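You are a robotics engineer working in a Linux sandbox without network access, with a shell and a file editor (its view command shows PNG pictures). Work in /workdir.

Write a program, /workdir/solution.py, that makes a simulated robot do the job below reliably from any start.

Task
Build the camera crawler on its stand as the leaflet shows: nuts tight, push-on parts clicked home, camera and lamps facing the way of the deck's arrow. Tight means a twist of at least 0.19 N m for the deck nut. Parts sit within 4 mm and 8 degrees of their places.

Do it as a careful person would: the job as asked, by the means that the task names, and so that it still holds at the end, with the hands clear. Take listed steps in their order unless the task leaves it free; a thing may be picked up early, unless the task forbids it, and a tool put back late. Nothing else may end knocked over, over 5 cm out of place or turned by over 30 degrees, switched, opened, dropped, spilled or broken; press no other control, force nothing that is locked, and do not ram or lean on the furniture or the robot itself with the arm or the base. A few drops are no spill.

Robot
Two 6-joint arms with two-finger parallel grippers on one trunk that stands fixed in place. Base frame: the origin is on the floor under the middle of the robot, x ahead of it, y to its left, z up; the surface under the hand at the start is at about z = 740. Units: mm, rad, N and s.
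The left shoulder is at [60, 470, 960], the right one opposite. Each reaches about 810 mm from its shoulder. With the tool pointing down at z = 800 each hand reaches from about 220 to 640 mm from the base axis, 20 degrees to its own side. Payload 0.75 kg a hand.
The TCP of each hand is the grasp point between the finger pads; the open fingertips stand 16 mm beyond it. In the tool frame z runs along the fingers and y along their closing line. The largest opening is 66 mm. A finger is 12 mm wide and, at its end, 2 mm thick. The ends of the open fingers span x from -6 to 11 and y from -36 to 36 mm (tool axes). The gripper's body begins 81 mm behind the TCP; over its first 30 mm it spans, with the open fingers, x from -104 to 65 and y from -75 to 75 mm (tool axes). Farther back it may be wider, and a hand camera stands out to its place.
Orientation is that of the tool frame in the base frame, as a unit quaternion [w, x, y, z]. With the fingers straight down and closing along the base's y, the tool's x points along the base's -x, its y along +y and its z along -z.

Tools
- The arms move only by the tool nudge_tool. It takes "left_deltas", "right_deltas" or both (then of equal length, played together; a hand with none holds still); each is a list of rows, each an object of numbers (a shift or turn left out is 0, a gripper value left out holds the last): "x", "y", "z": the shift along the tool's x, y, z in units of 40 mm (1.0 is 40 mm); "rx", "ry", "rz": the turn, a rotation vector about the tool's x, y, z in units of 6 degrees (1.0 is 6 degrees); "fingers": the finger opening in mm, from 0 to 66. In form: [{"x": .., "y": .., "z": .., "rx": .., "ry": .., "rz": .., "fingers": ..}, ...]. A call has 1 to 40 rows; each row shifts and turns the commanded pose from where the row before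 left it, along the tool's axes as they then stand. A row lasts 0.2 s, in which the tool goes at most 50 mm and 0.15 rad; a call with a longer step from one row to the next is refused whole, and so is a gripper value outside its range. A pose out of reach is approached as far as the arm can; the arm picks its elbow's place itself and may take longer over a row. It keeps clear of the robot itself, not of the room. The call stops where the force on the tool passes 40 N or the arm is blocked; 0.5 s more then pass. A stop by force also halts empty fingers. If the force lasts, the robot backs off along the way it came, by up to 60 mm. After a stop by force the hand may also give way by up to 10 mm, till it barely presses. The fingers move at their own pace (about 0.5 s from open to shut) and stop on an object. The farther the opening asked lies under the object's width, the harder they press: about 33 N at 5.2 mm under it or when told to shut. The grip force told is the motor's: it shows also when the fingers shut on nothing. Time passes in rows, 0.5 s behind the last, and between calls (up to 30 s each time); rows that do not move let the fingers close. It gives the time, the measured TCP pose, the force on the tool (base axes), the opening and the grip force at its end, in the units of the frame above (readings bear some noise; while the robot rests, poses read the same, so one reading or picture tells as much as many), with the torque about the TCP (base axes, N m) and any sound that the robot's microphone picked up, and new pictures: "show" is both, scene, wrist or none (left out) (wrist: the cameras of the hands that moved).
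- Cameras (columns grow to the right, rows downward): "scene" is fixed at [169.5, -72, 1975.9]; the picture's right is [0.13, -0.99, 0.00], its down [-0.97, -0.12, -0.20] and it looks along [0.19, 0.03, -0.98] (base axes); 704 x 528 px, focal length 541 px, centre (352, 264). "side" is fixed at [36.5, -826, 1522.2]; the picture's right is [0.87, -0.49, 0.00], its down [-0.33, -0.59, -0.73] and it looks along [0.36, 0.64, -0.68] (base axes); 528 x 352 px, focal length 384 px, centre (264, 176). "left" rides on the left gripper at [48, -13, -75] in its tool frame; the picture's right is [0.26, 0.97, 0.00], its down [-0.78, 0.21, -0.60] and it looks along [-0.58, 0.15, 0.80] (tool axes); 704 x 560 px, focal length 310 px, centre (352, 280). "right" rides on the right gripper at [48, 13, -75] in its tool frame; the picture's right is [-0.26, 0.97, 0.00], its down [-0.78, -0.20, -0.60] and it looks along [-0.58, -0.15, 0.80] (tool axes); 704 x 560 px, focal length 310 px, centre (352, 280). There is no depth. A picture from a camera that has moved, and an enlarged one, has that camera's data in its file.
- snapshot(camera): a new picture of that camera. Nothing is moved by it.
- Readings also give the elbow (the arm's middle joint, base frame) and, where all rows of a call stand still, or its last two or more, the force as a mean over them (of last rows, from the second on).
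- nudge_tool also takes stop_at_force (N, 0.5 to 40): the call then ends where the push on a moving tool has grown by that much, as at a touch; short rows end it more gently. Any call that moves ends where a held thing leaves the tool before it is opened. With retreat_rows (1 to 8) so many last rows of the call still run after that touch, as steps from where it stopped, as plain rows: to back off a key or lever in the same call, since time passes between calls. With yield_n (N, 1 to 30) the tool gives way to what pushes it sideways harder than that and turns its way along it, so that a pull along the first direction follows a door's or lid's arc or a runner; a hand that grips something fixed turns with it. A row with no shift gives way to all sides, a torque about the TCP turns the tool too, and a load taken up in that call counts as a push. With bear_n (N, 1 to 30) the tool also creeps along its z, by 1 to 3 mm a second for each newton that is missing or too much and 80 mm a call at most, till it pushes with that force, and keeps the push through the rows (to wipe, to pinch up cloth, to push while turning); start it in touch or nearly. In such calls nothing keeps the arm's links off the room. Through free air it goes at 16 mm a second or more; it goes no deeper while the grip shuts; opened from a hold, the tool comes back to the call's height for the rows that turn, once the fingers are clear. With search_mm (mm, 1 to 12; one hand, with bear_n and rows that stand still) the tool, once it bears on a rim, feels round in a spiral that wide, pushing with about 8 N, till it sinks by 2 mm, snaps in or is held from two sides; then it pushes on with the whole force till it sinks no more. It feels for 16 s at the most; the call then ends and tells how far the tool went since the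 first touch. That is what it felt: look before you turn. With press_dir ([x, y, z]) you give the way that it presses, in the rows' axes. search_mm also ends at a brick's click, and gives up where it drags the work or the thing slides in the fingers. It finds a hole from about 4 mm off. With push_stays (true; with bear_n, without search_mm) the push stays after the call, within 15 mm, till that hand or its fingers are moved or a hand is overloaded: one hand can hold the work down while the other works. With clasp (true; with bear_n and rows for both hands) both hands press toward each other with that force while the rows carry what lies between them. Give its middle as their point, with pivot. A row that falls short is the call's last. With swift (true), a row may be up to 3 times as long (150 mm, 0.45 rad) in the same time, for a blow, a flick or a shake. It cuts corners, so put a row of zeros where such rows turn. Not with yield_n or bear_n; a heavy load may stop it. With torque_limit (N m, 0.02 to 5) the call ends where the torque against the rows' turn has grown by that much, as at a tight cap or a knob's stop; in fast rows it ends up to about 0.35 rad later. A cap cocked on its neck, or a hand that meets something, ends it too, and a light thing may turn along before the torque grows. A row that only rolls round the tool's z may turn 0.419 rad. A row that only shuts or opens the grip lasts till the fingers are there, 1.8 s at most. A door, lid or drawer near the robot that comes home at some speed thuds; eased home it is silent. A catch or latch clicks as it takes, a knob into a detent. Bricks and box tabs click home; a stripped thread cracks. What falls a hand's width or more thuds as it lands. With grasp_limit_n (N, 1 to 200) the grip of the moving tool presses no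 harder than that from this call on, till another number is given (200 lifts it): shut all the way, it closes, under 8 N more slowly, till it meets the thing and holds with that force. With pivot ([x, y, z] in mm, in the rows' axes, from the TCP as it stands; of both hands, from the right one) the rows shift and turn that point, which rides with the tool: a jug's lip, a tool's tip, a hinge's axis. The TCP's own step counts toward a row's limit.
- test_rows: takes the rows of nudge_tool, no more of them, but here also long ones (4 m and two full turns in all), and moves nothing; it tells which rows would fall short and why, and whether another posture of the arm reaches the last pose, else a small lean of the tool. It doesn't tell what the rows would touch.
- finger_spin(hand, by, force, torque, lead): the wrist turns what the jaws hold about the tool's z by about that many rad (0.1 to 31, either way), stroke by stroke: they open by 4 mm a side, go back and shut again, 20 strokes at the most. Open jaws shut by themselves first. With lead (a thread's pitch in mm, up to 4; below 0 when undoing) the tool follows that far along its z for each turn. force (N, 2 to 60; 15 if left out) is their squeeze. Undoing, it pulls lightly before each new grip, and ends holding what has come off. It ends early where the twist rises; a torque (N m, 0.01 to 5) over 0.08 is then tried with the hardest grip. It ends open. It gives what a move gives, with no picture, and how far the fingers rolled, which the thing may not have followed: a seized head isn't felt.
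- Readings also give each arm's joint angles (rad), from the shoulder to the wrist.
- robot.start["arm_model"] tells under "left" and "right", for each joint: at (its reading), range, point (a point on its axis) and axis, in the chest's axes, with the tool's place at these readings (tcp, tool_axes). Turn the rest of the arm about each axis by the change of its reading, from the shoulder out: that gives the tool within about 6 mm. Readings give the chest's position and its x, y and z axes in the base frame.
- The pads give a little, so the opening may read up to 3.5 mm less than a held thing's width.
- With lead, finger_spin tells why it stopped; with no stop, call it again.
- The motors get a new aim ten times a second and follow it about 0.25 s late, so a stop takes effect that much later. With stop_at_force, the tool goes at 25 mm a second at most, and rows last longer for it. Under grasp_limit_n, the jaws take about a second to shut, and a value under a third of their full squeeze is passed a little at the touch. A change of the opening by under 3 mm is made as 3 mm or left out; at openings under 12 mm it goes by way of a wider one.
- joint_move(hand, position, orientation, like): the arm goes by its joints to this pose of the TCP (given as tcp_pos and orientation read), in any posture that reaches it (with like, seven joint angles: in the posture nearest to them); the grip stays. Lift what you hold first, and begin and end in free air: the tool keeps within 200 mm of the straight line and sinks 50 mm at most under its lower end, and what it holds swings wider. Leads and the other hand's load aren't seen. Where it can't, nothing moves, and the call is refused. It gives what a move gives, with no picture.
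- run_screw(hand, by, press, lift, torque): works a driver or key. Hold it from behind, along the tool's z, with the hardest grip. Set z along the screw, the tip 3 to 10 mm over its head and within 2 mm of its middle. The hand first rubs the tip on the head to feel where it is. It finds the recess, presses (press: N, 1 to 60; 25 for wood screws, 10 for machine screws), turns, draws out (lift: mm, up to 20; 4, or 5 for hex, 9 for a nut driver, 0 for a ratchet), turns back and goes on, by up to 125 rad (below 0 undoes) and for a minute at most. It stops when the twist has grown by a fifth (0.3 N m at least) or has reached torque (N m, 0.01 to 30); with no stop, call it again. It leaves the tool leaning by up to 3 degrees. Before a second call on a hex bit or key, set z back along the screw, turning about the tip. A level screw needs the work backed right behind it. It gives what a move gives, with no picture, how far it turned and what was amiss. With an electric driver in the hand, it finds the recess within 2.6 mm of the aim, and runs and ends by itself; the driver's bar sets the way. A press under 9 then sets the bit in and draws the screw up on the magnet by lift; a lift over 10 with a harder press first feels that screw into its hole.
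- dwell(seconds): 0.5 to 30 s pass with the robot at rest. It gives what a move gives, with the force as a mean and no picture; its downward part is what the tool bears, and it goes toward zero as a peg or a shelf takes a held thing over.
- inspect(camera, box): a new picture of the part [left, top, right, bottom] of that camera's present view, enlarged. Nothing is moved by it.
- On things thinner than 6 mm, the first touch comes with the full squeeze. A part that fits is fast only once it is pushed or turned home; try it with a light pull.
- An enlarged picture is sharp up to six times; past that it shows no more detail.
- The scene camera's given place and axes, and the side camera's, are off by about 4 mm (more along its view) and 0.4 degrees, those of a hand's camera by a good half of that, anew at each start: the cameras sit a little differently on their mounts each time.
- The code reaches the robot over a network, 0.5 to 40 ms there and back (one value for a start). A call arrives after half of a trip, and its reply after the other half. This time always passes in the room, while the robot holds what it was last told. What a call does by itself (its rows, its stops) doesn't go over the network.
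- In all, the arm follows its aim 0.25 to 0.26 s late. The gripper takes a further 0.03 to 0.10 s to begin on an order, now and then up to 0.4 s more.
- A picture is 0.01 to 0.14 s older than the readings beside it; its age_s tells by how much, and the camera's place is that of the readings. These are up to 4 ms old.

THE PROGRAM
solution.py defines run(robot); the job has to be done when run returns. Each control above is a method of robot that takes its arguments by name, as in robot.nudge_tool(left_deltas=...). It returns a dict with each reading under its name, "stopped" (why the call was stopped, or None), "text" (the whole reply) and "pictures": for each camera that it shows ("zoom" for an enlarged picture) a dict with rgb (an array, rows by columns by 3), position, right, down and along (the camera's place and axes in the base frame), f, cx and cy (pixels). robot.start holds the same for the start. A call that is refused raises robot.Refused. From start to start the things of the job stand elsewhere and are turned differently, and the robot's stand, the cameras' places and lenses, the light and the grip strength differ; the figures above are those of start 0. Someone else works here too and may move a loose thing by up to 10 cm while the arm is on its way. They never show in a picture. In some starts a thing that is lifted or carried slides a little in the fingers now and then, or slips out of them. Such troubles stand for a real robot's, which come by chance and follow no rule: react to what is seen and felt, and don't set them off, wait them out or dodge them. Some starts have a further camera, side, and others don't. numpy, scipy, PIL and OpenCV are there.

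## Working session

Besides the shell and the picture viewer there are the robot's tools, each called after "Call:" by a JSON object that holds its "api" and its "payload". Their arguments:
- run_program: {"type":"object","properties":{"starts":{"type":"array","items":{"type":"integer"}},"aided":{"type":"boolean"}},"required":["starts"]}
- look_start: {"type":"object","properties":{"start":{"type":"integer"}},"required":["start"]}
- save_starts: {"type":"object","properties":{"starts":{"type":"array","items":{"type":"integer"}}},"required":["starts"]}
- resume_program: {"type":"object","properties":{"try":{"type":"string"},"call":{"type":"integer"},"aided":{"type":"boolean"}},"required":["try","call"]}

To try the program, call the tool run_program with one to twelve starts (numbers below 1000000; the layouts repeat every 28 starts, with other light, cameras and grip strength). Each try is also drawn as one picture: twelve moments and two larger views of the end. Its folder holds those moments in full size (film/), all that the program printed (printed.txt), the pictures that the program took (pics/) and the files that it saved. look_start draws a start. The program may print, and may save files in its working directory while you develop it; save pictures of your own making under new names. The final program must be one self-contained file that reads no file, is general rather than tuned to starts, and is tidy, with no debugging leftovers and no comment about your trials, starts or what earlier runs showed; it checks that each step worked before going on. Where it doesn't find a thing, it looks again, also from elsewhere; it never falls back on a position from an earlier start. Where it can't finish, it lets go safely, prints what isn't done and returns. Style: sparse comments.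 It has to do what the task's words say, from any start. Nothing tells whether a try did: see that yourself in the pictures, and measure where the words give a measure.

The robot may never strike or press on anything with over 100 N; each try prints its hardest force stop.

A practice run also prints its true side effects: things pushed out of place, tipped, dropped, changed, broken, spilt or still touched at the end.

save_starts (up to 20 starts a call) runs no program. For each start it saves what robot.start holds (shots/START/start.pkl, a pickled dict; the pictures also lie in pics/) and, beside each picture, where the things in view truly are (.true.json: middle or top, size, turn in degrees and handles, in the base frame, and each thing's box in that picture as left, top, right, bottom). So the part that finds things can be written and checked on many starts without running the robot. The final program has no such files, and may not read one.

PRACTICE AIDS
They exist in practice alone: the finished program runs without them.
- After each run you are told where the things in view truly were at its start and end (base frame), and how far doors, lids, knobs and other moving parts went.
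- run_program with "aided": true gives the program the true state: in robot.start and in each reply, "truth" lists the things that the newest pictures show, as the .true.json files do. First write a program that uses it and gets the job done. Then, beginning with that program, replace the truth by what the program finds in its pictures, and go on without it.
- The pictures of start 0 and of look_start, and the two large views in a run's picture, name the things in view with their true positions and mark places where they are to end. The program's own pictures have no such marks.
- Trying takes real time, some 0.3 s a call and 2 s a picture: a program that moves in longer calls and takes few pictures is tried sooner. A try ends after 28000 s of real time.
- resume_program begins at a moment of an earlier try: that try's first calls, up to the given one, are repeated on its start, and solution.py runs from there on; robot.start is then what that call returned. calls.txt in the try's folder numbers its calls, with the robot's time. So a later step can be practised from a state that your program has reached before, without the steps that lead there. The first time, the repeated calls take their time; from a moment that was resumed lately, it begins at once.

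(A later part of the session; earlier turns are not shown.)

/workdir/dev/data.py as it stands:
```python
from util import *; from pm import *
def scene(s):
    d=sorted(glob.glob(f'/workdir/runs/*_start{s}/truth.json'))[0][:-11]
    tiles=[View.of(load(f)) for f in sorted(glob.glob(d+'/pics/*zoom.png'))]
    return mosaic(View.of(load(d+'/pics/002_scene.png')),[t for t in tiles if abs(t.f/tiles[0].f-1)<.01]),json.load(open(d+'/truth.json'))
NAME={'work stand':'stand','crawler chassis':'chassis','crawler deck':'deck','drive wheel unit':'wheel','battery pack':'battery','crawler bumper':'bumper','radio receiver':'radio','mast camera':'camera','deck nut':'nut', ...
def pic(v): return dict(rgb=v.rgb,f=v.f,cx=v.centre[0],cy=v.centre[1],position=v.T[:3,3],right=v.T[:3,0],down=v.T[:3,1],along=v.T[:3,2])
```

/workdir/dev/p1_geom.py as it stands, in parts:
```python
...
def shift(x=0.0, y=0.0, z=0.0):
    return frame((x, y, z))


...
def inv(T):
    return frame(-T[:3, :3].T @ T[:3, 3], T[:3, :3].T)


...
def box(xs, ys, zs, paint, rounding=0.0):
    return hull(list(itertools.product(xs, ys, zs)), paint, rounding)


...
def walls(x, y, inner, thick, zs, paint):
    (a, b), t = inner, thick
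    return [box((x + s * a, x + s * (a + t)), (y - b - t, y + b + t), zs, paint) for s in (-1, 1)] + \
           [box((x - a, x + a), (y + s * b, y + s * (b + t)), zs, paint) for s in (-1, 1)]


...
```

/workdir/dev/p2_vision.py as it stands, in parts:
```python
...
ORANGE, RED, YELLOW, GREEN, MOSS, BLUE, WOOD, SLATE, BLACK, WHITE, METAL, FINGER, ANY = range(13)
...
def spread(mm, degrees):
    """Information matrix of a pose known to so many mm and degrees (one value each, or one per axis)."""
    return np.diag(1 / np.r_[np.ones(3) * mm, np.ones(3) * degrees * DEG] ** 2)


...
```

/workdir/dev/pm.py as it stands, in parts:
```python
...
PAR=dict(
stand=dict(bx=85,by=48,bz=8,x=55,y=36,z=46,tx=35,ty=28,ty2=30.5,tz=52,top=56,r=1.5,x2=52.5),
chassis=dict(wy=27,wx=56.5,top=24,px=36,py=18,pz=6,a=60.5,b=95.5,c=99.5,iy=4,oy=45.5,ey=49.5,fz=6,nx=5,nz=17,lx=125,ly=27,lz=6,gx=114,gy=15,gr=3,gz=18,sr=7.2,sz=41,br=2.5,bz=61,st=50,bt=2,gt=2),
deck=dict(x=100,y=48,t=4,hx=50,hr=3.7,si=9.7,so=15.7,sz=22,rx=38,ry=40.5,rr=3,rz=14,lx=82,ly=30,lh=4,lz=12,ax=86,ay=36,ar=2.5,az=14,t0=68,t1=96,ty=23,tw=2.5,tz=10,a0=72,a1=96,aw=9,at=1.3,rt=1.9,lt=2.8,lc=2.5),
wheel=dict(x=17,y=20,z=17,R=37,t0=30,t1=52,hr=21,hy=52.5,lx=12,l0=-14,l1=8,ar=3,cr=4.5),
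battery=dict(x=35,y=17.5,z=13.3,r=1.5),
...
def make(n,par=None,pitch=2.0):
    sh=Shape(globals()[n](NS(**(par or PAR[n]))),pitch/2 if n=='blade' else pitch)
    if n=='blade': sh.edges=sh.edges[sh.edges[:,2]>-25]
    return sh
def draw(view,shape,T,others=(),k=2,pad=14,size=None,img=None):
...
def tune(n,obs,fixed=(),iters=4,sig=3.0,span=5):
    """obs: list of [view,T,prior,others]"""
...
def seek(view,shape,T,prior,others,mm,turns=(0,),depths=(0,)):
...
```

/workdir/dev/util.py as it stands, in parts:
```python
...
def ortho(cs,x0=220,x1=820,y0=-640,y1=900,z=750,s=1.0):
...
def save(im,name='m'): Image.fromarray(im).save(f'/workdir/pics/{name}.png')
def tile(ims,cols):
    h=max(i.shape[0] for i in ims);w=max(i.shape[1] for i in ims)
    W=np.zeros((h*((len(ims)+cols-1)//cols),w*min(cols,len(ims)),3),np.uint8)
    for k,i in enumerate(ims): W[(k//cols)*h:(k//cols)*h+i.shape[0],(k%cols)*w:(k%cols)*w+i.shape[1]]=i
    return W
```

View /workdir/start0/pics/000_scene.png

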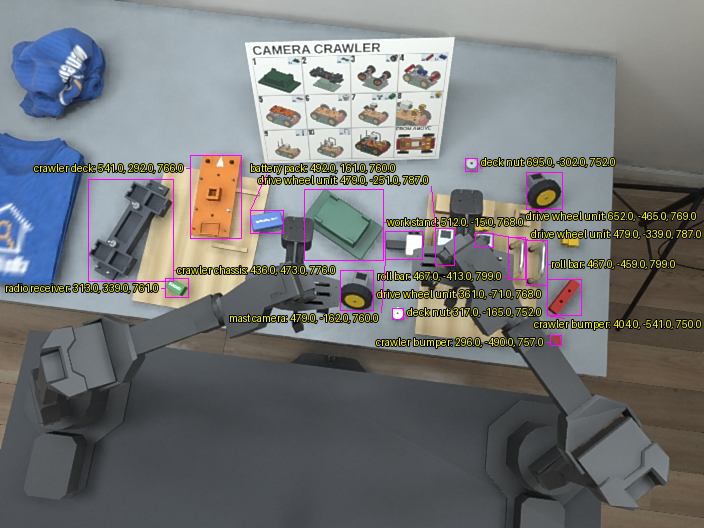

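```bash
cd /workdir; cat tab.py; python3 tab.py | head -60; ls pics runs; cat runs/005_start2/solution.py
```

```text
import json,glob,collections
T={}
for s in range(40):
    th={}
    for f in glob.glob(f'shots/{s}/pics/*.true.json'):
        for t in json.load(open(f))['things']:
            th[(t['name'],tuple(t.get('centre',t.get('top'))))]=t
    T[s]=list(th.values())
names=sorted({t['name'] for s in T for t in T[s]})
if __name__=='__main__':
  print(names)
  print(set(k for s in T for t in T[s] for k in t))
  for n in names:
    print('==',n,{tuple(t['size']) for s in T for t in T[s] if t['name']==n})
    print(' '.join(f"[{s}] "+' '.join(f"({t['centre'][0]:.0f},{t['centre'][1]:.0f},{t['centre'][2]:.0f} y{t['yaw']:.0f} t{t['tilt']})" for t in T[s] if t['name']==n) for s in range(28)))
['battery pack', 'crawler bumper', 'crawler chassis', 'crawler deck', 'deck nut', 'drive wheel unit', 'mast camera', 'radio receiver', 'roll bar', 'work stand']
{'box', 'yaw', 'centre', 'name', 'size', 'tilt', 'foot_top_z'}
== battery pack {(70.0, 35.0, 27.0)}
[0] (492,161,760 y112 t11) [1] (376,254,762 y-86 t0) [2] (417,373,762 y-91 t0) [3] (405,467,762 y28 t0) [4] (410,216,762 y84 t0) [5] (426,244,762 y-91 t0) [6] (405,284,762 y-97 t0) [7] (422,242,762 y-84 t0) [8] (420,362,762 y-90 t0) [9] (416,323,762 y-105 t0) [10] (424,352,762 y-85 t0) [11] (410,499,762 y-113 t0) [12] (356,345,762 y-98 t0) [13] (357,321,762 y-89 t0) [14] (413,487,762 y-87 t0) [15] (421,210,762 y-105 t0) [16] (417,277,762 y-87 t0) [17] (370,362,762 y-90 t0) [18] (370,439,762 y-88 t0) [19] (442,360,762 y-89 t0) [20] (408,257,762 y-93 t0) [21] (440,381,762 y-93 t0) [22] (409,215,762 y-91 t0) [23] (465,294,761 y115 t13) [24] (425,417,762 y-89 t0) [25] (376,382,762 y-86 t0) [26] (409,364,762 y-93 t0) [27] (410,366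,762 y-88 t0)
== crawler bumper {(22.0, 90.0, 20.0)}
[0] (296,-490,757 y-171 t9) (404,-541,750 y56 t0) [1] (295,-328,759 y173 t0) (520,-510,750 y147 t0) [2] (371,-222,759 y-54 t0) (337,-391,750 y-173 t0) [3] (405,-447,750 y-37 t0) (294,-327,759 y-176 t0) [4] (783,-473,750 y-118 t0) (340,-366,759 y-96 t0) [5] (304,-408,750 y173 t0) (413,-530,750 y79 t0) [6] (549,-517,750 y-125 t0) (345,-533,750 y172 t0) [7] (586,-94,750 y23 t0) (335,-377,759 y155 t0) [8] (338,-234,759 y31 t0) (352,-406,750 y3 t0) [9] (573,-433,750 y-7 t0) (383,-311,759 y-90 t0) [10] (663,-308,759 y-64 t0) (398,-366,755 y-139 t7) [11] (380,-214,750 y-72 t0) (362,-120,759 y-63 t0) [12] (325,56,750 y95 t0) (660,-437,750 y85 t0) [13] (507,-448,750 y-18 t0) (286,-379,759 y-7 t0) [14] (376,63,750 y81 t0) (533,-324,750 y-14 t0) [15] (349,-380,759 y-47 t0) (317,-216,756 y-13 t19) [16] (353,-376,759 y6 t0) (419,-438,758 y-25 t10) [17] (356,-426,750 y106 t0) (333,-311,759 y-90 t0) [18] (566,-391,750 y-74 t0) (306,-126,759 y-60 t0) [19] (627,-498,750 y83 t0) (333,-205,759 y40 t0) [20] (383,-359,759 y-90 t0) (458,-501,750 y-128 t0) [21] (645,-397,750 y159 t0) (342,-228,759 y-126 t0) [22] (366,-395,759 y-95 t0) (615,-576,750 y-28 t0) [23] (383,-272,759 y-58 t0) (355,-138,750 y179 t0) [24] (338,-384,750 y-165 t0) (354,-264,759 y-179 t0) [25] (392,-395,750 y-12 t0) (363,-224,759 y-93 t0) [26] (336,-113,759 y-93 t0) (383,-311,759 y-90 t0) [27] (403,24,750 y-114 t0) (477,-396,750 y158 t0)
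== crawler chassis {(250.0, 99.0, 61.0)}
[0] (436,473,776 y159 t4) [1] (398,450,779 y-162 t0) [2] (483,593,778 y-91 t3) [3] (522,577,777 y6 t7) [4] (502,465,777 y170 t6) [5] (462,469,776 y-1 t7) [6] (539,455,779 y-6 t0) [7] (456,420,779 y-173 t0) [8] (443,580,777 y170 t6) [9] (530,610,777 y-169 t6) [10] (475,547,779 y93 t0) [11] (491,774,778 y-56 t4) [12] (512,469,779 y-111 t0) [13] (429,461,779 y1 t0) [14] (448,617,779 y165 t0) [15] (558,471,778 y77 t4) [16] (454,435,779 y174 t0) [17] (387,582,778 y155 t5) [18] (438,648,779 y42 t5) [19] (444,555,779 y-145 t0) [20] (441,458,779 y77 t4) [21] (463,599,779 y-158 t0) [22] (530,436,778 y84 t3) [23] (555,497,779 y-1 t0) [24] (537,641,778 y-109 t3) [25] (412,591,778 y10 t8) [26] (454,556,779 y81 t0) [27] (436,557,779 y-142 t0)
== crawler deck {(200.0, 96.0, 22.0)}
[0] (541,292,766 y2 t8) [1] (506,239,765 y122 t4) [2] (554,371,769 y-1 t0) [3] (545,357,769 y0 t0) [4] (555,243,769 y-2 t0) [5] (563,241,769 y-1 t0) [6] (541,268,769 y-7 t0) [7] (558,256,769 y6 t0) [8] (600,339,767 y-82 t8) [9] (558,384,769 y2 t0) [10] (560,365,769 y5 t0) [11] (557,548,769 y0 t0) [12] (500,257,769 y-13 t0) [13] (494,324,769 y1 t0) [14] (557,462,769 y0 t0) [15] (561,255,769 y0 t0) [16] (564,227,764 y-133 t7) [17] (512,322,769 y14 t0) [18] (507,443,769 y2 t0) [19] (541,300,764 y81 t8) [20] (545,250,769 y-3 t0) [21] (581,410,769 y-2 t0) [22] (546,214,769 y-1 t0) [23] (620,297,764 y-1 t16) [24] (562,420,769 y1 t0) [25] (513,391,769 y4 t0) [26] (546,356,769 y-3 t0) [27] (547,371,769 y2 t0)
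== deck nut {(25.0, 25.0, 25.0)}
[0] (317,-165,752 y86 t0) (695,-302,752 y-116 t0) [1] (546,-73,752 y67 t0) (359,-110,752 y-58 t0) [2] (419,-310,761 y-21 t0) (431,-417,752 y-81 t0) [3] (266,-222,752 y30 t0) (415,-101,752 y-91 t0) [4] (401,-11,752 y-12 t0) (377,-280,761 y-55 t0) [5] (418,-15,752 y-63 t0) (409,45,752 y-128 t0) [6] (315,-293,752 y-170 t0) (336,-369,761 y133 t0) [7] (512,-478,752 y-32 t0) (304,-80,752 y-16 t0) [8] (471,-357,752 y84 t0) (412,114,752 y-55 t0) [9] (412,110,752 y118 t0) (334,-84,761 y-35 t0) [10] (394,221,752 y56 t0) (397,51,752 y-78 t0) [11] (611,200,752 y-17 t0) (332,80,761 y-26 t0) [12] (313,5,752 y124 t0) (388,-311,761 y70 t0) [13] (352,-415,752 y176 t0) (619,-77,752 y-24 t0) [14] (478,-279,752 y-132 t0) (302,-146,752 y164 t0) [15] (423,63,752 y100 t0) (410,7,752 y148 t0) [16] (412,-26,752 y119 t0) (317,-294,761 y121 t0) [17] (411,14,752 y-120 t0) (433,-78,761 y-102 t0) [18] (468,54,752 y104 t0) (263,-202,752 y31 t0) [19] (363,-448,752 y-8 t0) (326,-40,752 y-126 t0) [20] (299,-404,752 y10 t0) (351,-80,752 y-53 t0) [21] (412,161,752 y137 t0) (468,-363,752 y142 t0) [22] (314,86,752 y-126 t0) (386,-284,761 y-35 t0) [23] (680,-234,761 y-57 t0) (658,-66,761 y-28 t0) [24] (639,32,752 y-160 t0) (334,58,752 y170 t0) [25] (286,-31,752 y164 t90) (372,114,752 y-35 t0) [26] (644,-406,752 y-122 t0) (431,97,752 y39 t0) [27] (397,-236,761 y174 t0) (358,-375,752 y27 t0)
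== drive wheel unit {(76.0, 72.0, 76.0)}
[0] (479,-251,787 y-90 t0) (479,-339,787 y-90 t0) (361,-71,768 y-97 t26) (652,-465,769 y-70 t30) [1] (581,-318,787 y-23 t0) (479,-289,787 y-90 t0) (569,-201,787 y-90 t0) (425,-494,768 y2 t26) [2] (498,-45,772 y140 t17) (529,-189,787 y-90 t0) (619,-101,787 y-90 t0) (619,-189,787 y-90 t0) [3] (384,62,768 y-149 t26) (479,-239,787 y-90 t0) (569,-151,787 y-90 t0) (569,-239,787 y-90 t0) [4] (366,-119,768 y-163 t25) (527,-285,787 y-91 t0) (619,-199,787 y-91 t0) (617,-287,787 y-91 t0) [5] (515,-137,768 y93 t26) (529,-289,787 y-90 t0) (623,-40,768 y7 t26) (619,-289,787 y-90 t0) [6] (466,-121,768 y-145 t26) (529,-289,787 y-90 t0) (336,-213,772 y90 t34) (690,-437,770 y26 t32) [7] (348,-111,769 y34 t90) (529,-289,787 y-90 t0) (619,-201,787 y-90 t0) (619,-289,787 y-90 t0) [8] (492,-35,772 y171 t17) (529,-189,787 y-90 t0) (652,-384,769 y174 t90) (619,-189,787 y-90 t0) [9] (529,-101,787 y-90 t0) (529,-189,787 y-90 t0) (620,38,768 y180 t26) (619,-189,787 y-90 t0) [10] (500,-34,772 y-176 t17) (533,-189,787 y-90 t0) (623,-101,787 y-90 t0) (387,-264,777 y-112 t26) [11] (529,99,787 y-90 t0) (529,11,787 y-90 t0) (619,99,787 y-90 t0) (619,11,787 y-90 t0) [12] (479,-151,787 y-90 t0) (479,-239,787 y-90 t0) (569,-151,787 y-90 t0) (569,-239,787 y-90 t0) [13] (322,-38,768 y-117 t26) (479,-239,787 y-90 t0) (569,-151,787 y-90 t0) (569,-239,787 y-90 t0) [14] (620,-277,768 y-1 t26) (529,-89,787 y-90 t0) (512,95,768 y-140 t26) (690,-201,768 y-179 t26) [15] (563,-465,769 y176 t156) (529,-289,787 y-90 t0) (716,-235,768 y19 t26) (567,-126,768 y90 t26) [16] (697,-402,768 y-163 t26) (514,-288,787 y-89 t0) (636,-257,787 y88 t0) (571,-487,768 y10 t26) [17] (516,-33,770 y65 t32) (479,-189,787 y-90 t0) (653,-332,768 y88 t26) (305,-42,772 y160 t17) [18] (479,-51,787 y-90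 t0) (479,-139,787 y-90 t0) (653,-298,768 y164 t26) (569,-139,787 y-90 t0) [19] (504,-149,787 y-90 t0) (503,-237,787 y-90 t0) (594,-149,787 y-90 t0) (630,-283,775 y86 t61) [20] (505,-125,771 y12 t34) (529,-289,787 y-90 t0) (619,-201,787 y-90 t0) (634,-318,787 y45 t0) [21] (351,27,768 y176 t26) (510,-186,787 y-91 t0) (518,-3,768 y2 t26) (600,-187,787 y-91 t0) [22] (433,14,768 y-93 t26) (518,-338,787 y-95 t0) (615,-258,787 y-95 t0) (608,-346,787 y-95 t0) [23] (567,-44,771 y-80 t34) (579,-189,787 y-90 t0) (583,-393,768 y-142 t26) (686,-326,778 y9 t1) [24] (536,28,769 y-27 t90) (529,-139,787 y-90 t0) (619,-51,787 y-90 t0) (619,-139,787 y-90 t0) [25] (479,-101,787 y-90 t0) (479,-189,787 y-90 t0) (550,-30,768 y93 t26) (666,-161,768 y-171 t26) [26] (529,-101,787 y-90 t0) (529,-189,787 y-90 t0) (720,-309,768 y-8 t26) (619,-189,787 y-90 t0) [27] (452,126,768 y69 t26) (529,-189,787 y-90 t0) (619,-101,787 y-90 t0) (619,-189,787 y-90 t0)
== mast camera {(60.0, 40.0, 82.0)}
[0] (479,-162,760 y3 t90) [1] (624,-434,769 y-50 t98) [2] (681,-369,760 y-32 t90) [3] (598,-396,760 y11 t90) [4] (584,-488,760 y-139 t90) [5] (674,-404,760 y110 t90) [6] (485,-205,769 y-6 t90) [7] (636,-463,761 y-144 t78) [8] (540,-395,760 y-170 t90) [9] (665,-371,760 y-10 t90) [10] (615,-365,760 y29 t90) [11] (432,185,760 y-113 t90) [12] (360,-429,759 y-162 t76) [13] (654,-348,760 y33 t90) [14] (621,125,760 y37 t90) [15] (454,-134,761 y-92 t90) [16] (581,-159,760 y-178 t90) [17] (339,-241,769 y-92 t90) [18] (588,23,763 y68 t86) [19] (619,-411,763 y-113 t86) [20] (673,-447,760 y5 t90) [21] (540,-406,760 y174 t90) [22] (773,-497,760 y130 t90) [23] (475,-406,760 y-152 t90) [24] (630,-296,764 y-101 t87) [25] (609,-305,769 y-2 t90) [26] (337,-183,769 y157 t90) [27] (661,-343,763 y-38 t90)
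== radio receiver {(24.0, 40.0, 24.0)}
[0] (313,339,761 y157 t0) [1] (316,310,761 y84 t0) [2] (363,18,752 y15 t0) [3] (329,470,761 y49 t0) [4] (419,132,752 y-83 t0) [5] (305,410,752 y-174 t0) [6] (355,389,761 y-89 t0) [7] (308,305,757 y103 t19) [8] (302,439,752 y-178 t0) [9] (331,367,761 y150 t0) [10] (328,293,759 y88 t23) [11] (353,306,752 y-39 t0) [12] (352,168,752 y-91 t0) [13] (610,197,752 y28 t0) [14] (533,363,752 y32 t0) [15] (337,5,752 y55 t0) [16] (412,183,752 y-96 t0) [17] (296,258,752 y-121 t0) [18] (349,282,752 y-104 t0) [19] (360,318,761 y-173 t0) [20] (321,289,761 y21 t0) [21] (658,212,752 y-79 t0) [22] (320,310,761 y117 t0) [23] (427,18,752 y57 t0) [24] (437,254,752 y-139 t0) [25] (453,275,752 y-82 t0) [26] (440,246,752 y120 t0) [27] (320,53,752 y87 t0)
== roll bar {(90.0, 14.0, 99.0)}
[0] (467,-413,799 y0 t0) (467,-459,799 y0 t0) [1] (467,-363,799 y0 t0) (467,-409,799 y0 t0) [2] (517,-263,799 y0 t0) (517,-309,799 y0 t0) [3] (467,-313,799 y0 t0) (467,-359,799 y0 t0) [4] (514,-359,799 y-1 t0) (513,-405,799 y-1 t0) [5] (517,-363,799 y0 t0) (517,-409,799 y0 t0) [6] (517,-363,799 y0 t0) (517,-409,799 y0 t0) [7] (517,-363,799 y0 t0) (517,-409,799 y0 t0) [8] (517,-263,799 y0 t0) (517,-309,799 y0 t0) [9] (517,-263,799 y0 t0) (517,-309,799 y0 t0) [10] (521,-263,799 y0 t0) (521,-309,799 y0 t0) [11] (517,-63,799 y0 t0) (517,-109,799 y0 t0) [12] (467,-313,799 y0 t0) (467,-359,799 y0 t0) [13] (467,-313,799 y0 t0) (467,-359,799 y0 t0) [14] (517,-163,799 y0 t0) (517,-209,799 y0 t0) [15] (517,-363,799 y0 t0) (517,-409,799 y0 t0) [16] (504,-362,799 y1 t0) (505,-408,799 y1 t0) [17] (467,-263,799 y0 t0) (467,-309,799 y0 t0) [18] (467,-213,799 y0 t0) (467,-259,799 y0 t0) [19] (491,-311,799 y0 t0) (491,-357,799 y0 t0) [20] (517,-363,799 y0 t0) (517,-409,799 y0 t0) [21] (498,-260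,799 y-1 t0) (497,-306,799 y-1 t0) [22] (500,-410,799 y-5 t0) (496,-456,799 y-5 t0) [23] (567,-263,799 y0 t0) (567,-309,799 y0 t0) [24] (517,-213,799 y0 t0) (517,-259,799 y0 t0) [25] (467,-263,799 y0 t0) (467,-309,799 y0 t0) [26] (517,-263,799 y0 t0) (517,-309,799 y0 t0) [27] (517,-263,799 y0 t0) (517,-309,799 y0 t0)
== work stand {(170.0, 96.0, 56.0)}
[0] (512,-15,768 y-118 t0) [1] (453,37,768 y-178 t0) [2] (579,162,768 y95 t0) [3] (535,34,768 y-121 t0) [4] (521,21,768 y-90 t0) [5] (520,20,768 y-90 t0) [6] (513,52,768 y171 t0) [7] (541,52,768 y168 t0) [8] (521,130,768 y-94 t0) [9] (520,120,768 y-90 t0) [10] (564,138,768 y114 t0) [11] (560,325,768 y-21 t0) [12] (515,44,768 y174 t0) [13] (489,58,768 y-135 t0) [14] (577,256,768 y167 t0) [15] (579,46,768 y-24 t0) [16] (579,-14,768 y36 t0) [17] (531,130,768 y78 t0) [18] (488,196,768 y-149 t0) [19] (502,31,768 y72 t0) [20] (511,-26,768 y179 t0) [21] (561,108,768 y166 t0) [22] (572,-75,768 y50 t0) [23] (616,167,768 y-8 t0) [24] (501,151,768 y179 t0) [25] (510,143,768 y23 t0) [26] (552,87,768 y-126 t0) [27] (594,156,768 y87 t0)
pics:
lay0.png
lay1.png
lay2.png
lay3.png
lay4.png
lay5.png
lay6.png
leaf.png
m.png
m2.png

runs:
003_start0
004_start0
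004_start1
005_start10
005_start11
005_start12
005_start13
005_start2
005_start3
005_start4
005_start5
005_start6
005_start7
005_start8
005_start9
006_start0
007_start4
008_start4
009_start4
010_start4
010_start7
010_start9
011_start4
012_start4
013_start9
014_start14
014_start15
014_start16
014_start17
014_start18
014_start19
014_start20
014_start21
014_start22
014_start23
014_start24
014_start25
015_start26
015_start27
import json, pickle, time
import numpy as np
from scipy.spatial.transform import Rotation as Rot
np.set_printoptions(precision=2, suppress=True, linewidth=200)
def q2R(q): return Rot.from_quat([q[1], q[2], q[3], q[0]]).as_matrix()
def R2q(R):
    q = Rot.from_matrix(R).as_quat(); return [float(q[3]), float(q[0]), float(q[1]), float(q[2])]
def Rz(a): return Rot.from_rotvec([0, 0, a]).as_matrix()
DOWN = np.diag([-1.0, 1, -1])
def pose(r, h): return np.array(r[h + "_tcp_pos"], float), q2R(r[h + "_orientation"])
def rows_to(p0, R0, p1, R1, step=45, turn=0.14, n=None):
    w = Rot.from_matrix(R0.T @ R1).as_rotvec()
    n = n or max(1, int(np.ceil(max(np.linalg.norm(p1 - p0) / step, np.linalg.norm(w) / turn))))
    out = []
    for i in range(n):
        R = R0 @ Rot.from_rotvec(w * i / n).as_matrix()
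        d = R.T @ (p1 - p0) / n / 40; t = np.degrees(w / n) / 6
        out.append(dict(x=float(d[0]), y=float(d[1]), z=float(d[2]), rx=float(t[0]), ry=float(t[1]), rz=float(t[2])))
    return out
def show(r, h, tag=""):
    p, R = pose(r, h)
    print(tag, h, "t", r["clock"], p, np.degrees(Rot.from_matrix(R @ DOWN.T).as_rotvec()), "F", r[h + "_ft_force"], "q", r[h + "_joint angles"], r["stopped"])
def run(robot):
    r = robot.start
    t0=time.time()
    rows = {}
    for h, s in (("left", 1), ("right", -1)):
        p, R = pose(r, h)
        rows[h+"_deltas"] = rows_to(p, R, np.array([70, s*210., 1050]), Rz(-s*1.2) @ DOWN, n=14)
    r = robot.nudge_tool(**rows)

    r = robot.snapshot(camera="scene")

    truth = r["truth"]
    json.dump(truth, open("truth.json", "w"))
    c = r["pictures"]["scene"]
    def px(P):
        d = np.array(P) - c["position"]
        return c["cx"] + c["f"] * d @ c["right"] / (d @ c["along"]), c["cy"] + c["f"] * d @ c["down"] / (d @ c["along"])
    uv = np.array([px([x, y, 750]) for x in (230, 800) for y in (-620, 880)])
    lo = np.maximum(uv.min(0), 0); hi = np.minimum(uv.max(0), [704, 528])
    w, hh = 704/3, 528/3
    nx, ny = int(np.ceil((hi[0]-lo[0])/w)), int(np.ceil((hi[1]-lo[1])/hh))
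    for v in np.linspace(lo[1], hi[1]-hh, ny):
        for u in np.linspace(lo[0], hi[0]-w, nx):
            robot.inspect(camera="scene", box=[float(u), float(v), float(u+w), float(v+hh)])
```

View /workdir/pics/leaf.png

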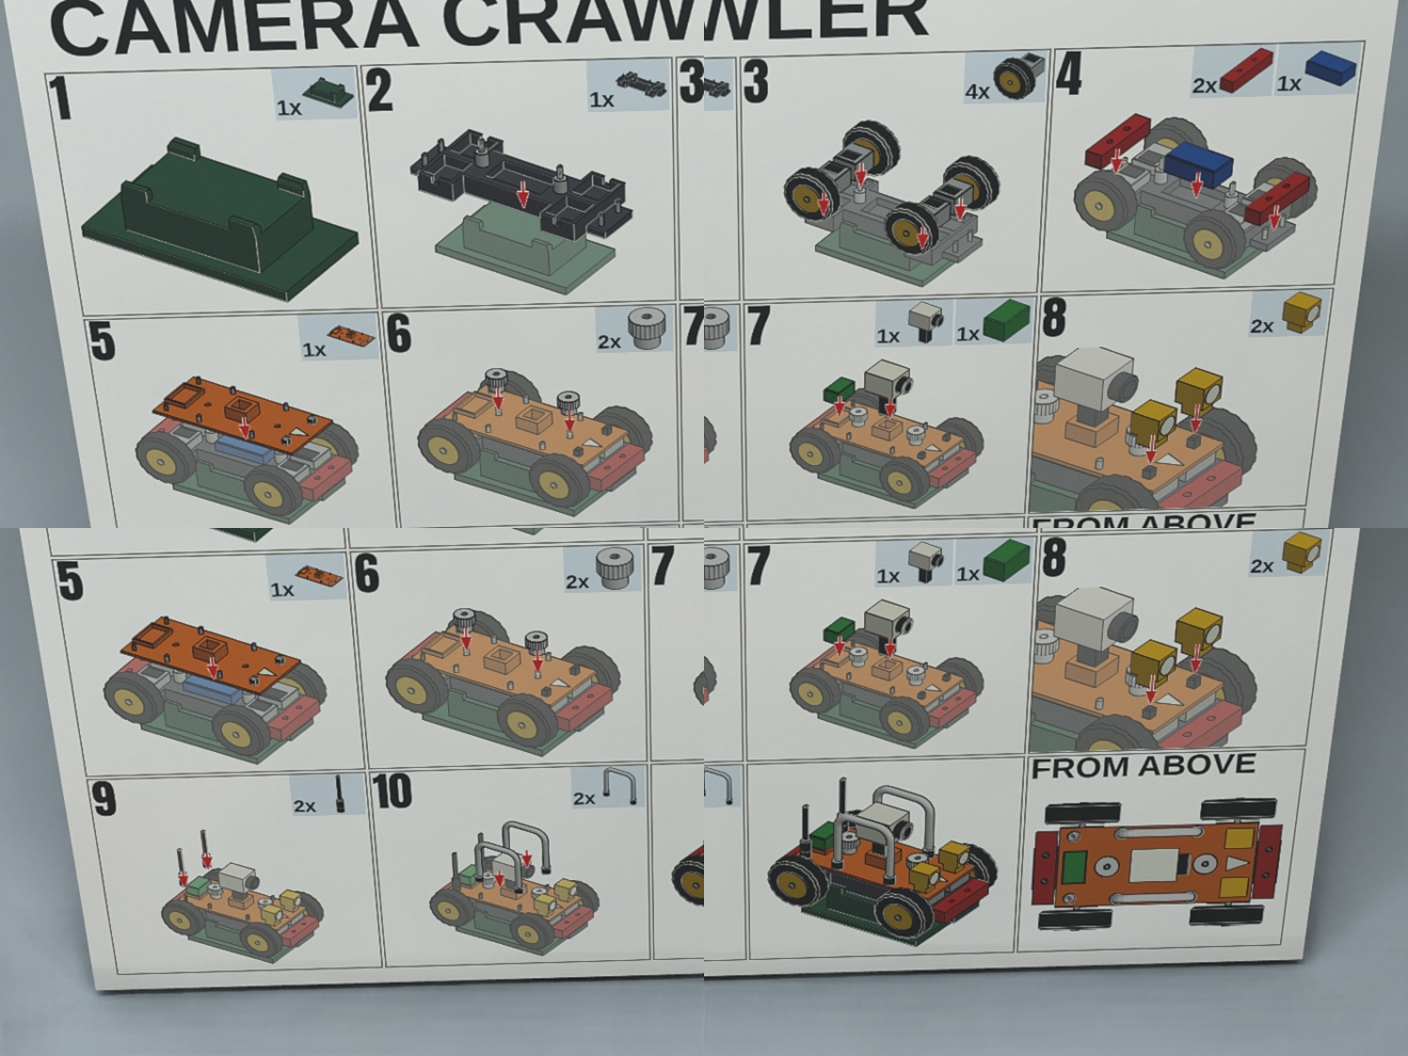

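View /workdir/pics/lay0.png

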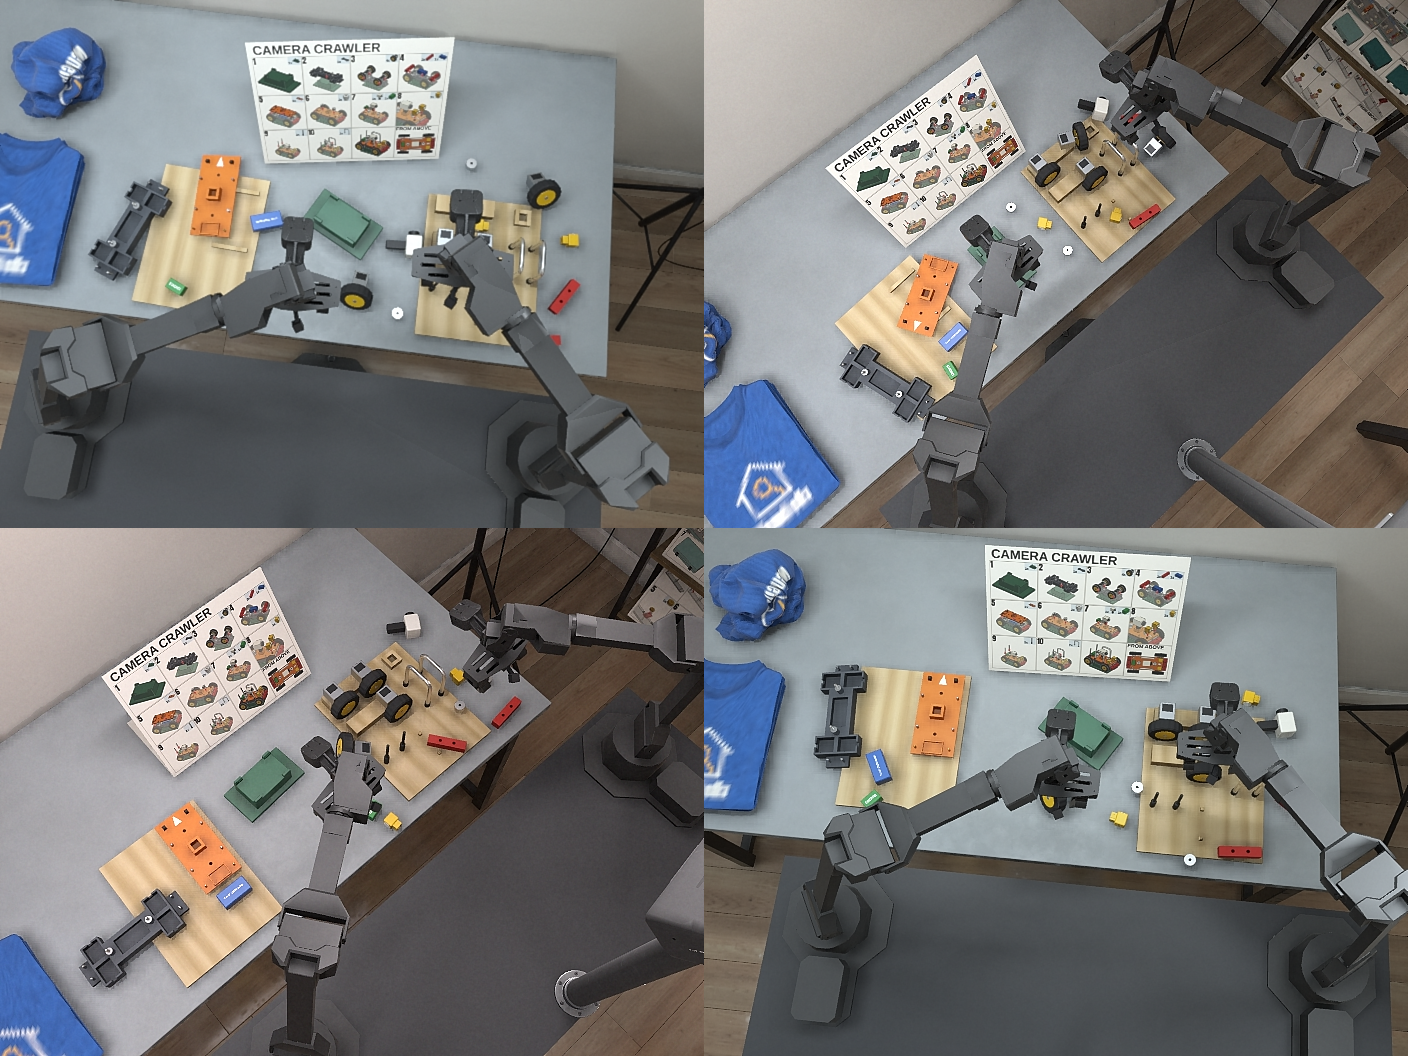

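```bash
cd /workdir/dev; cat > t14.py <<'E'
from data import *
ims=[]
for s in (14,12):
    v,tr=scene(s); b=sorted([t['centre'] for t in tr if t['name']=='roll bar'],key=lambda c:-c[1])[0]
    im=ortho([pic(v)],b[0]-220,b[0]+200,b[1]-110,b[1]+240,749,0.5)
    for k in range(0,840,100): cv2.line(im,(0,k),(12,k),(255,0,0)); cv2.putText(im,str(200-k//2),(14,k+10),0,.4,(255,0,0))
    for k in range(80,700,100): cv2.line(im,(k,0),(k,12),(255,0,0)); cv2.putText(im,str(240-k//2),(k,24),0,.4,(255,0,0))
    ims.append(im); print(b,v.T[:3,3])
save(tile(ims,2))
E
python3 t14.py; ls ../runs/007_start4/pics | head -50; ls ../runs/010_start4/pics | wc -l; cat e2.py
```

```text
[517.0, -163.0, 799.0] [  43.7  345.7 2217.9]
[467.0, -313.0, 799.0] [ 516.3   26.5 1993.2]
000_left.json
000_left.png
000_right.json
000_right.png
000_scene.json
000_scene.png
000_side.json
000_side.png
002_scene.json
002_scene.png
003_zoom.json
003_zoom.png
004_zoom.json
004_zoom.png
005_zoom.json
005_zoom.png
008_left.json
008_left.png
012_left.json
012_left.png
016_left.json
016_left.png
019_left.json
019_left.png
023_left.json
023_left.png
026_left.json
026_left.png
030_left.json
030_left.png
034_left.json
034_left.png
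037_left.json
037_left.png
041_left.json
041_left.png
044_left.json
044_left.png
048_left.json
048_left.png
054_right.json
054_right.png
058_right.json
058_right.png
061_right.json
061_right.png
065_right.json
065_right.png
069_right.json
069_right.png
292
def run(robot):
    b = Rb(robot); b.park()
    for h, P, tilt in (("left", [480., 605, 775], 0), ("right", [470., -520, 775], -12)):
        T = outward(h, [P[0], P[1], 900], tilt, 0); b.go(h, T, fingers=0); T = outward(h, P, tilt, 0); b.go(h, T, tag="free", hold=2)
        for k in range(30):
            T = shift(z=-2) @ T; b.go(h, T, tag="down", hold=2)
            if b.r[h + "_ft_force"][2] > 22: break
        q = inverse(h, T)
        for j, a in ((0, .012), (3, .008), (4, .012), (2, .004), (5, .02)):
            for i in (1, 2, 3, 4, 3, 2, 1, 0, -1, -2, -3, -4, -3, -2, -1, 0):
                b.joints(h, q + np.eye(6)[j] * a * i, tag=f"j{j}", hold=2)
                if b.r["stopped"]: print(h, j, b.r["stopped"]); break
        for k in range(16):
            T = shift(z=2) @ T; b.go(h, T, tag="up", hold=2)
        b.go(h, shift(z=140) @ b.cmd[h]); b.park([h])
    b.dump()
```

View /workdir/pics/m.png

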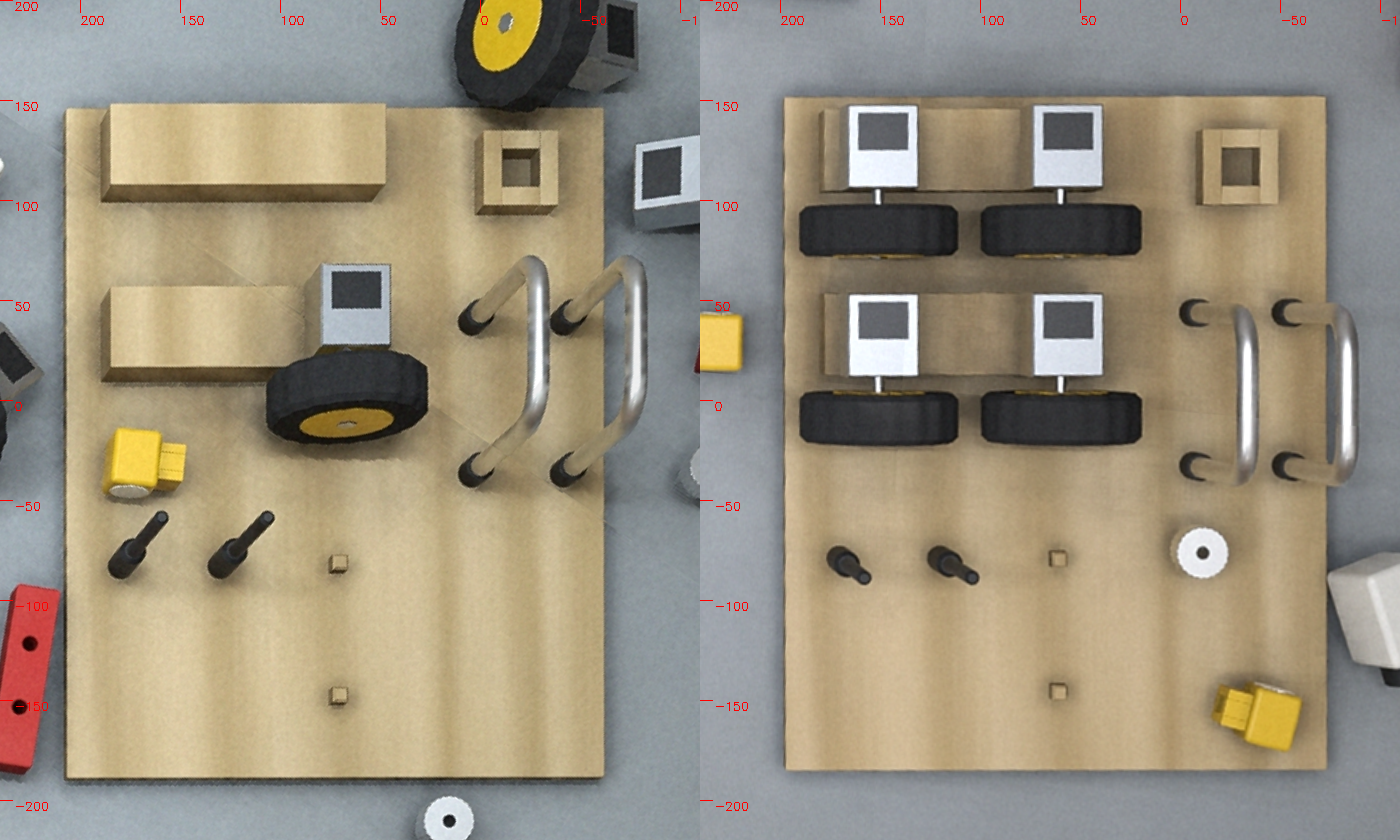

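```bash
cd /workdir/dev; cat > t14.py <<'E'
from data import *
ims=[]
for s,(x,y) in ((23,(520,440)),(8,(480,400))):
    v,tr=scene(s); b=(x,y)
    im=ortho([pic(v)],b[0]-220,b[0]+200,b[1]-175,b[1]+175,749,0.5)
    for k in range(0,840,100): cv2.line(im,(0,k),(12,k),(255,0,0)); cv2.putText(im,str(200-k//2),(14,k+10),0,.4,(255,0,0))
    for k in range(50,700,100): cv2.line(im,(k,0),(k,12),(255,0,0)); cv2.putText(im,str(175-k//2),(k,24),0,.4,(255,0,0))
    ims.append(im); print(b,v.T[:3,3])
save(tile(ims,2))
E
python3 t14.py; cat t9.py t8.py | head -50
```

```text
(520, 440) [ 153.6   26.1 1888.8]
(480, 400) [ 228.1  -51.5 1976.9]
from data import *; import pickle,sys
res=pickle.load(open('o10.pkl','rb')); ims=[]


FX=dict(stand=('bx','by','top','r'),chassis=('lx','st','top'),deck=('x','y','t','rr','ar'))
for n in FX:
    O=[o for s in res for o in res[s] if o['n']==n]; obs=[[o['v'],o['F'].T,spread(30,10),o['oth']] for o in O]
    tune(n,obs,FX[n],iters=4,span=6)
    sh=make(n); zs=[]
    for o,x in zip(O,obs):
        o['F']=fit([o['v']],sh,x[1],x[2],x[3],spans=(4,2))
        if o['z']:
            k=o['z'].f/o['v'].f; T=fit([o['z'].shrunk(k/2)],sh,o['F'].T,spread(3,1),x[3],spans=(4,3)).T
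            zs.append([o['z'],T,spread(30,10),x[3]])
    tune(n,zs+obs[len(zs)::2],FX[n],iters=3,span=3); sh=make(n)
    if n in('stand','chassis','deck'): ims+=[draw(z[0],sh,z[1],z[3],size=690,pad=5) for z in zs[1:3]]
pickle.dump(res,open('o10.pkl','wb')); save(tile(ims,2))
from data import *; import pickle,sys
sc=pickle.load(open('obs_scene.pkl','rb')); res={}; fg=fingers(66); ims=[]
for s in (4,7,9):
    out,st=pickle.load(open(f'../runs/010_start{s}/log.pkl','rb')); C=mount(st,'left'); tr={NAME[t['name']]:t for t in scene(s)[1]}
    for h,n,cmd,r,z in out:
        if n not in ('deck','chassis','stand','battery','radio'): continue
        sh=make(n); T0=[o for o in sc[n] if o[0]==s][0][1].copy(); T0[:3,3]+=tr[n]['centre']-apply(T0,sh.middle)
        if tr[n]['tilt']==0: T0=shift(*tr[n]['centre'])@turn(EZ,tr[n]['yaw'])@shift(*-sh.middle)
        v=View.of(r['pictures'][h]); H=v.T@inv(C); oth=[(fg,H)]
        F=seek(v,sh,T0,spread(15,5),oth,25,(-4,0,4),(-8,8))
        F=fit([v],sh,F.T,spread(30,10),oth,spans=(3,2))
        res.setdefault(s,[]).append(dict(n=n,T0=T0,F=F,H=H,v=v,z=z and View.of(z),oth=oth,cmd=cmd,r={k:x for k,x in r.items() if k!='pictures'}))
        if s==7 and len(res[s])%3==0: ims.append(draw(v,sh,F.T,oth,size=340))
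    print(s,np.round([o['F'].score for o in res[s]],2))
pickle.dump(res,open('o10.pkl','wb')); save(tile(ims,4))
```

View /workdir/pics/m.png

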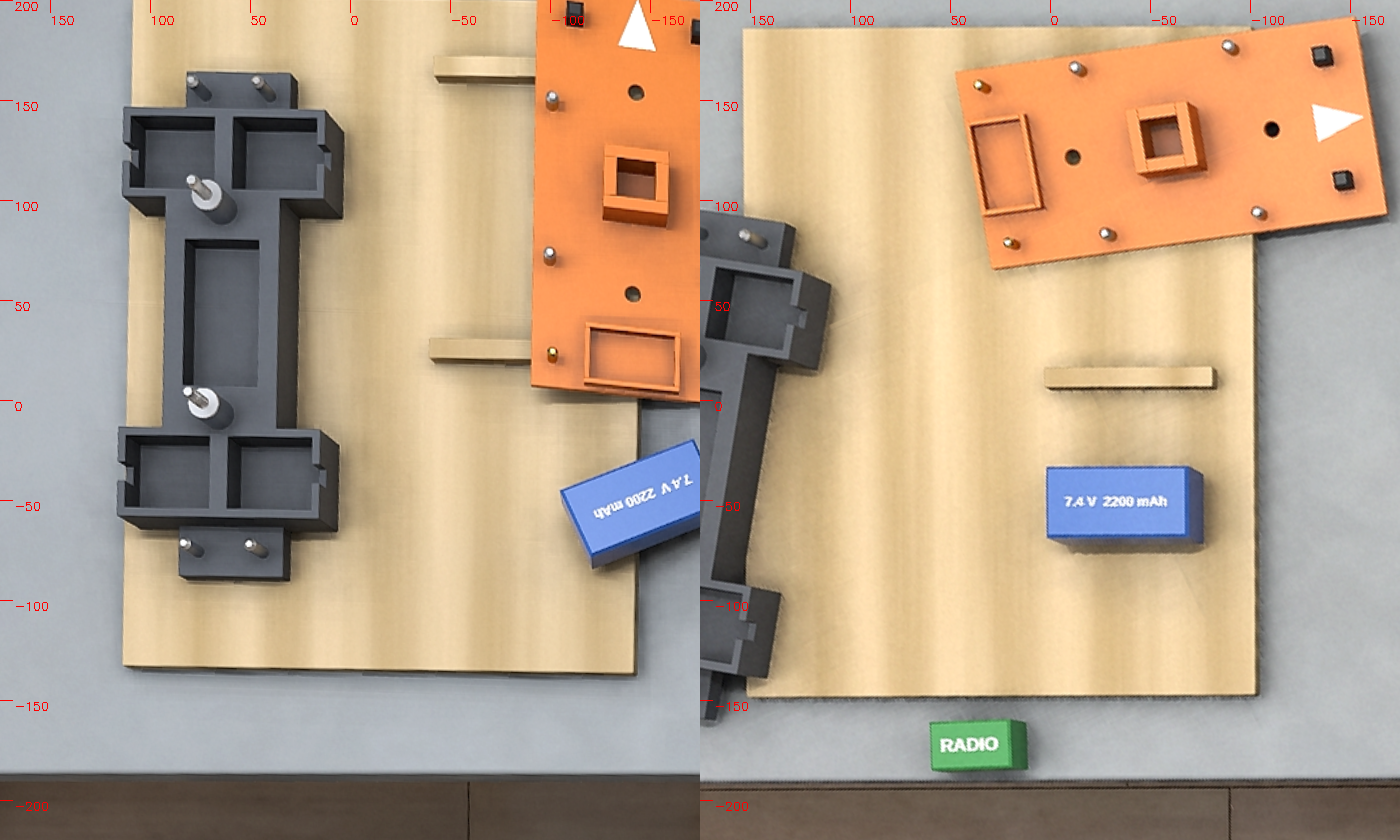

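```bash
cd /workdir/dev; cat >> pm.py <<'E'
PAR.setdefault('rack',dict(x=167.5,y=135,a0=32,a1=72,b0=122,b1=162,y0=-22,y1=115,z=31,sx=133,sy=-89,si=9.5,so=19,sz=27,px=-61,qx=-127,py=0,ph=4,pz=19))
def rack(p): return [box((-p.x,p.x),(-p.y,p.y),(0,9),WOOD),box((p.a0,p.a1),(p.y0,p.y1),(9,p.z),WOOD),box((p.b0,p.b1),(p.y0,p.y1),(9,p.z),WOOD),*walls(p.sx,p.sy,(p.si,p.si),p.so-p.si,(9,p.sz),WOOD)]+[box((x-p.ph,x+p.ph),(p.py-p.ph,p.py+p.ph),(9,p.pz),WOOD) for x in (p.px,p.qx)]
E
cat > t15.py <<'E'
from data import *
R=[];B=[];A=[];rel=[]
for s in (0,3,5,7,9,12,14,17,20,24,26):
    v,tr=scene(s); bs=sorted([t for t in tr if t['name']=='roll bar'],key=lambda c:-c['centre'][1]); b=bs[0]['centre']
    v.maps=v.maps
    sh=make('rack'); T=shift(b[0]-23,b[1]+69,740)
    F=seek(v,sh,T,spread((20,20,.1),(.1,.1,3)),(),15); T=F.T
    bar_=make('bar'); out=[]
    for y in (-69,-115):
        G=seek(v,bar_,T@shift(23,y,9),spread((5,5,.1),(.5,.5,3)),(),5); B.append([v,G.T,spread((5,5,.1),(.5,.5,3)),()]); out+=[*(inv(T)@G.T)[:2,3],G.score]
    an=make('antenna')
    for y in (107,57):
        G=seek(v,an,T@shift(-62,y,9),spread((5,5,.1),(.5,.5,3)),(),5); A.append([v,G.T,spread((5,5,.1),(.5,.5,3)),()]); out+=[*(inv(T)@G.T)[:2,3],G.score]
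    R.append([v,T,spread((20,20,.1),(.1,.1,3)),()]); print(s,round(F.score,2),np.array(out))
tune('rack',R,(),iters=5); tune('bar',B,('x',),iters=4); tune('antenna',A,(),iters=5,span=8)
save(tile([draw(o[0],make(n),o[1],size=450) for n,O in (('rack',R),('bar',B),('antenna',A)) for o in (O[2],O[6],O[9])],3))
E
python3 t15.py
```

```text
0 0.37 [  22.99  -67.81    0.66   22.66 -113.51    0.56  -60.63  109.1     0.54  -60.9    59.33    0.56]
3 0.3 [  22.84  -67.07    0.69   22.83 -112.8     0.62  -62.51  108.42    0.49  -62.54   58.8     0.45]
5 0.47 [  21.95  -67.99    0.48   21.87 -114.46    0.51  -60.53  105.84    0.33  -60.72   54.98    0.24]
7 0.39 [  23.16  -67.23    0.65   22.94 -112.61    0.56  -59.69  109.6     0.48  -59.83   59.84    0.47]
9 0.26 [  23.37  -68.08    0.74   23.02 -113.78    0.62  -60.18  107.68    0.6   -60.56   58.11    0.55]
12 0.48 [  22.4   -68.27    0.65   22.35 -114.45    0.58  -61.52  110.3     0.48  -61.51   60.06    0.48]
14 0.43 [  22.74  -68.44    0.65   22.59 -114.38    0.63  -61.93  108.47    0.49  -61.64   58.93    0.47]
17 0.31 [  22.78  -68.61    0.74   22.53 -114.53    0.66  -61.99  108.2     0.54  -62.33   58.22    0.55]
20 0.47 [  22.52  -68.53    0.7    22.47 -114.81    0.63  -63.72  108.88    0.51  -63.64   59.02    0.47]
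24 0.6 [  21.85  -68.17    0.67   21.82 -114.17    0.56  -60.71  109.19    0.45  -60.9    59.18    0.47]
26 0.53 [  21.01  -68.68    0.71   21.02 -115.04    0.64  -62.15  109.68    0.47  -62.46   59.44    0.43]
rack 11 score [0.38 0.58 0.75] x=167.81 y=134.36 a0=30.13 a1=69.92 b0=120.5 b1=160.29 y0=-22.66? y1=117.67 z=32.38 sx=132.31 sy=-88.16 si=9.55 so=18.4 sz=22.67? px=-62.23 qx=-128.1 py=0.08 ph=3.55 pz=17.7?
bar 22 score [0.46 0.66 0.76] r=4.97 R=6.85 fz=18.47? z=92.63? b=17.07?
antenna 22 score [0.29 0.69 0.77] R=6.47 z0=27.13? r=3.33 z1=93.55?
```

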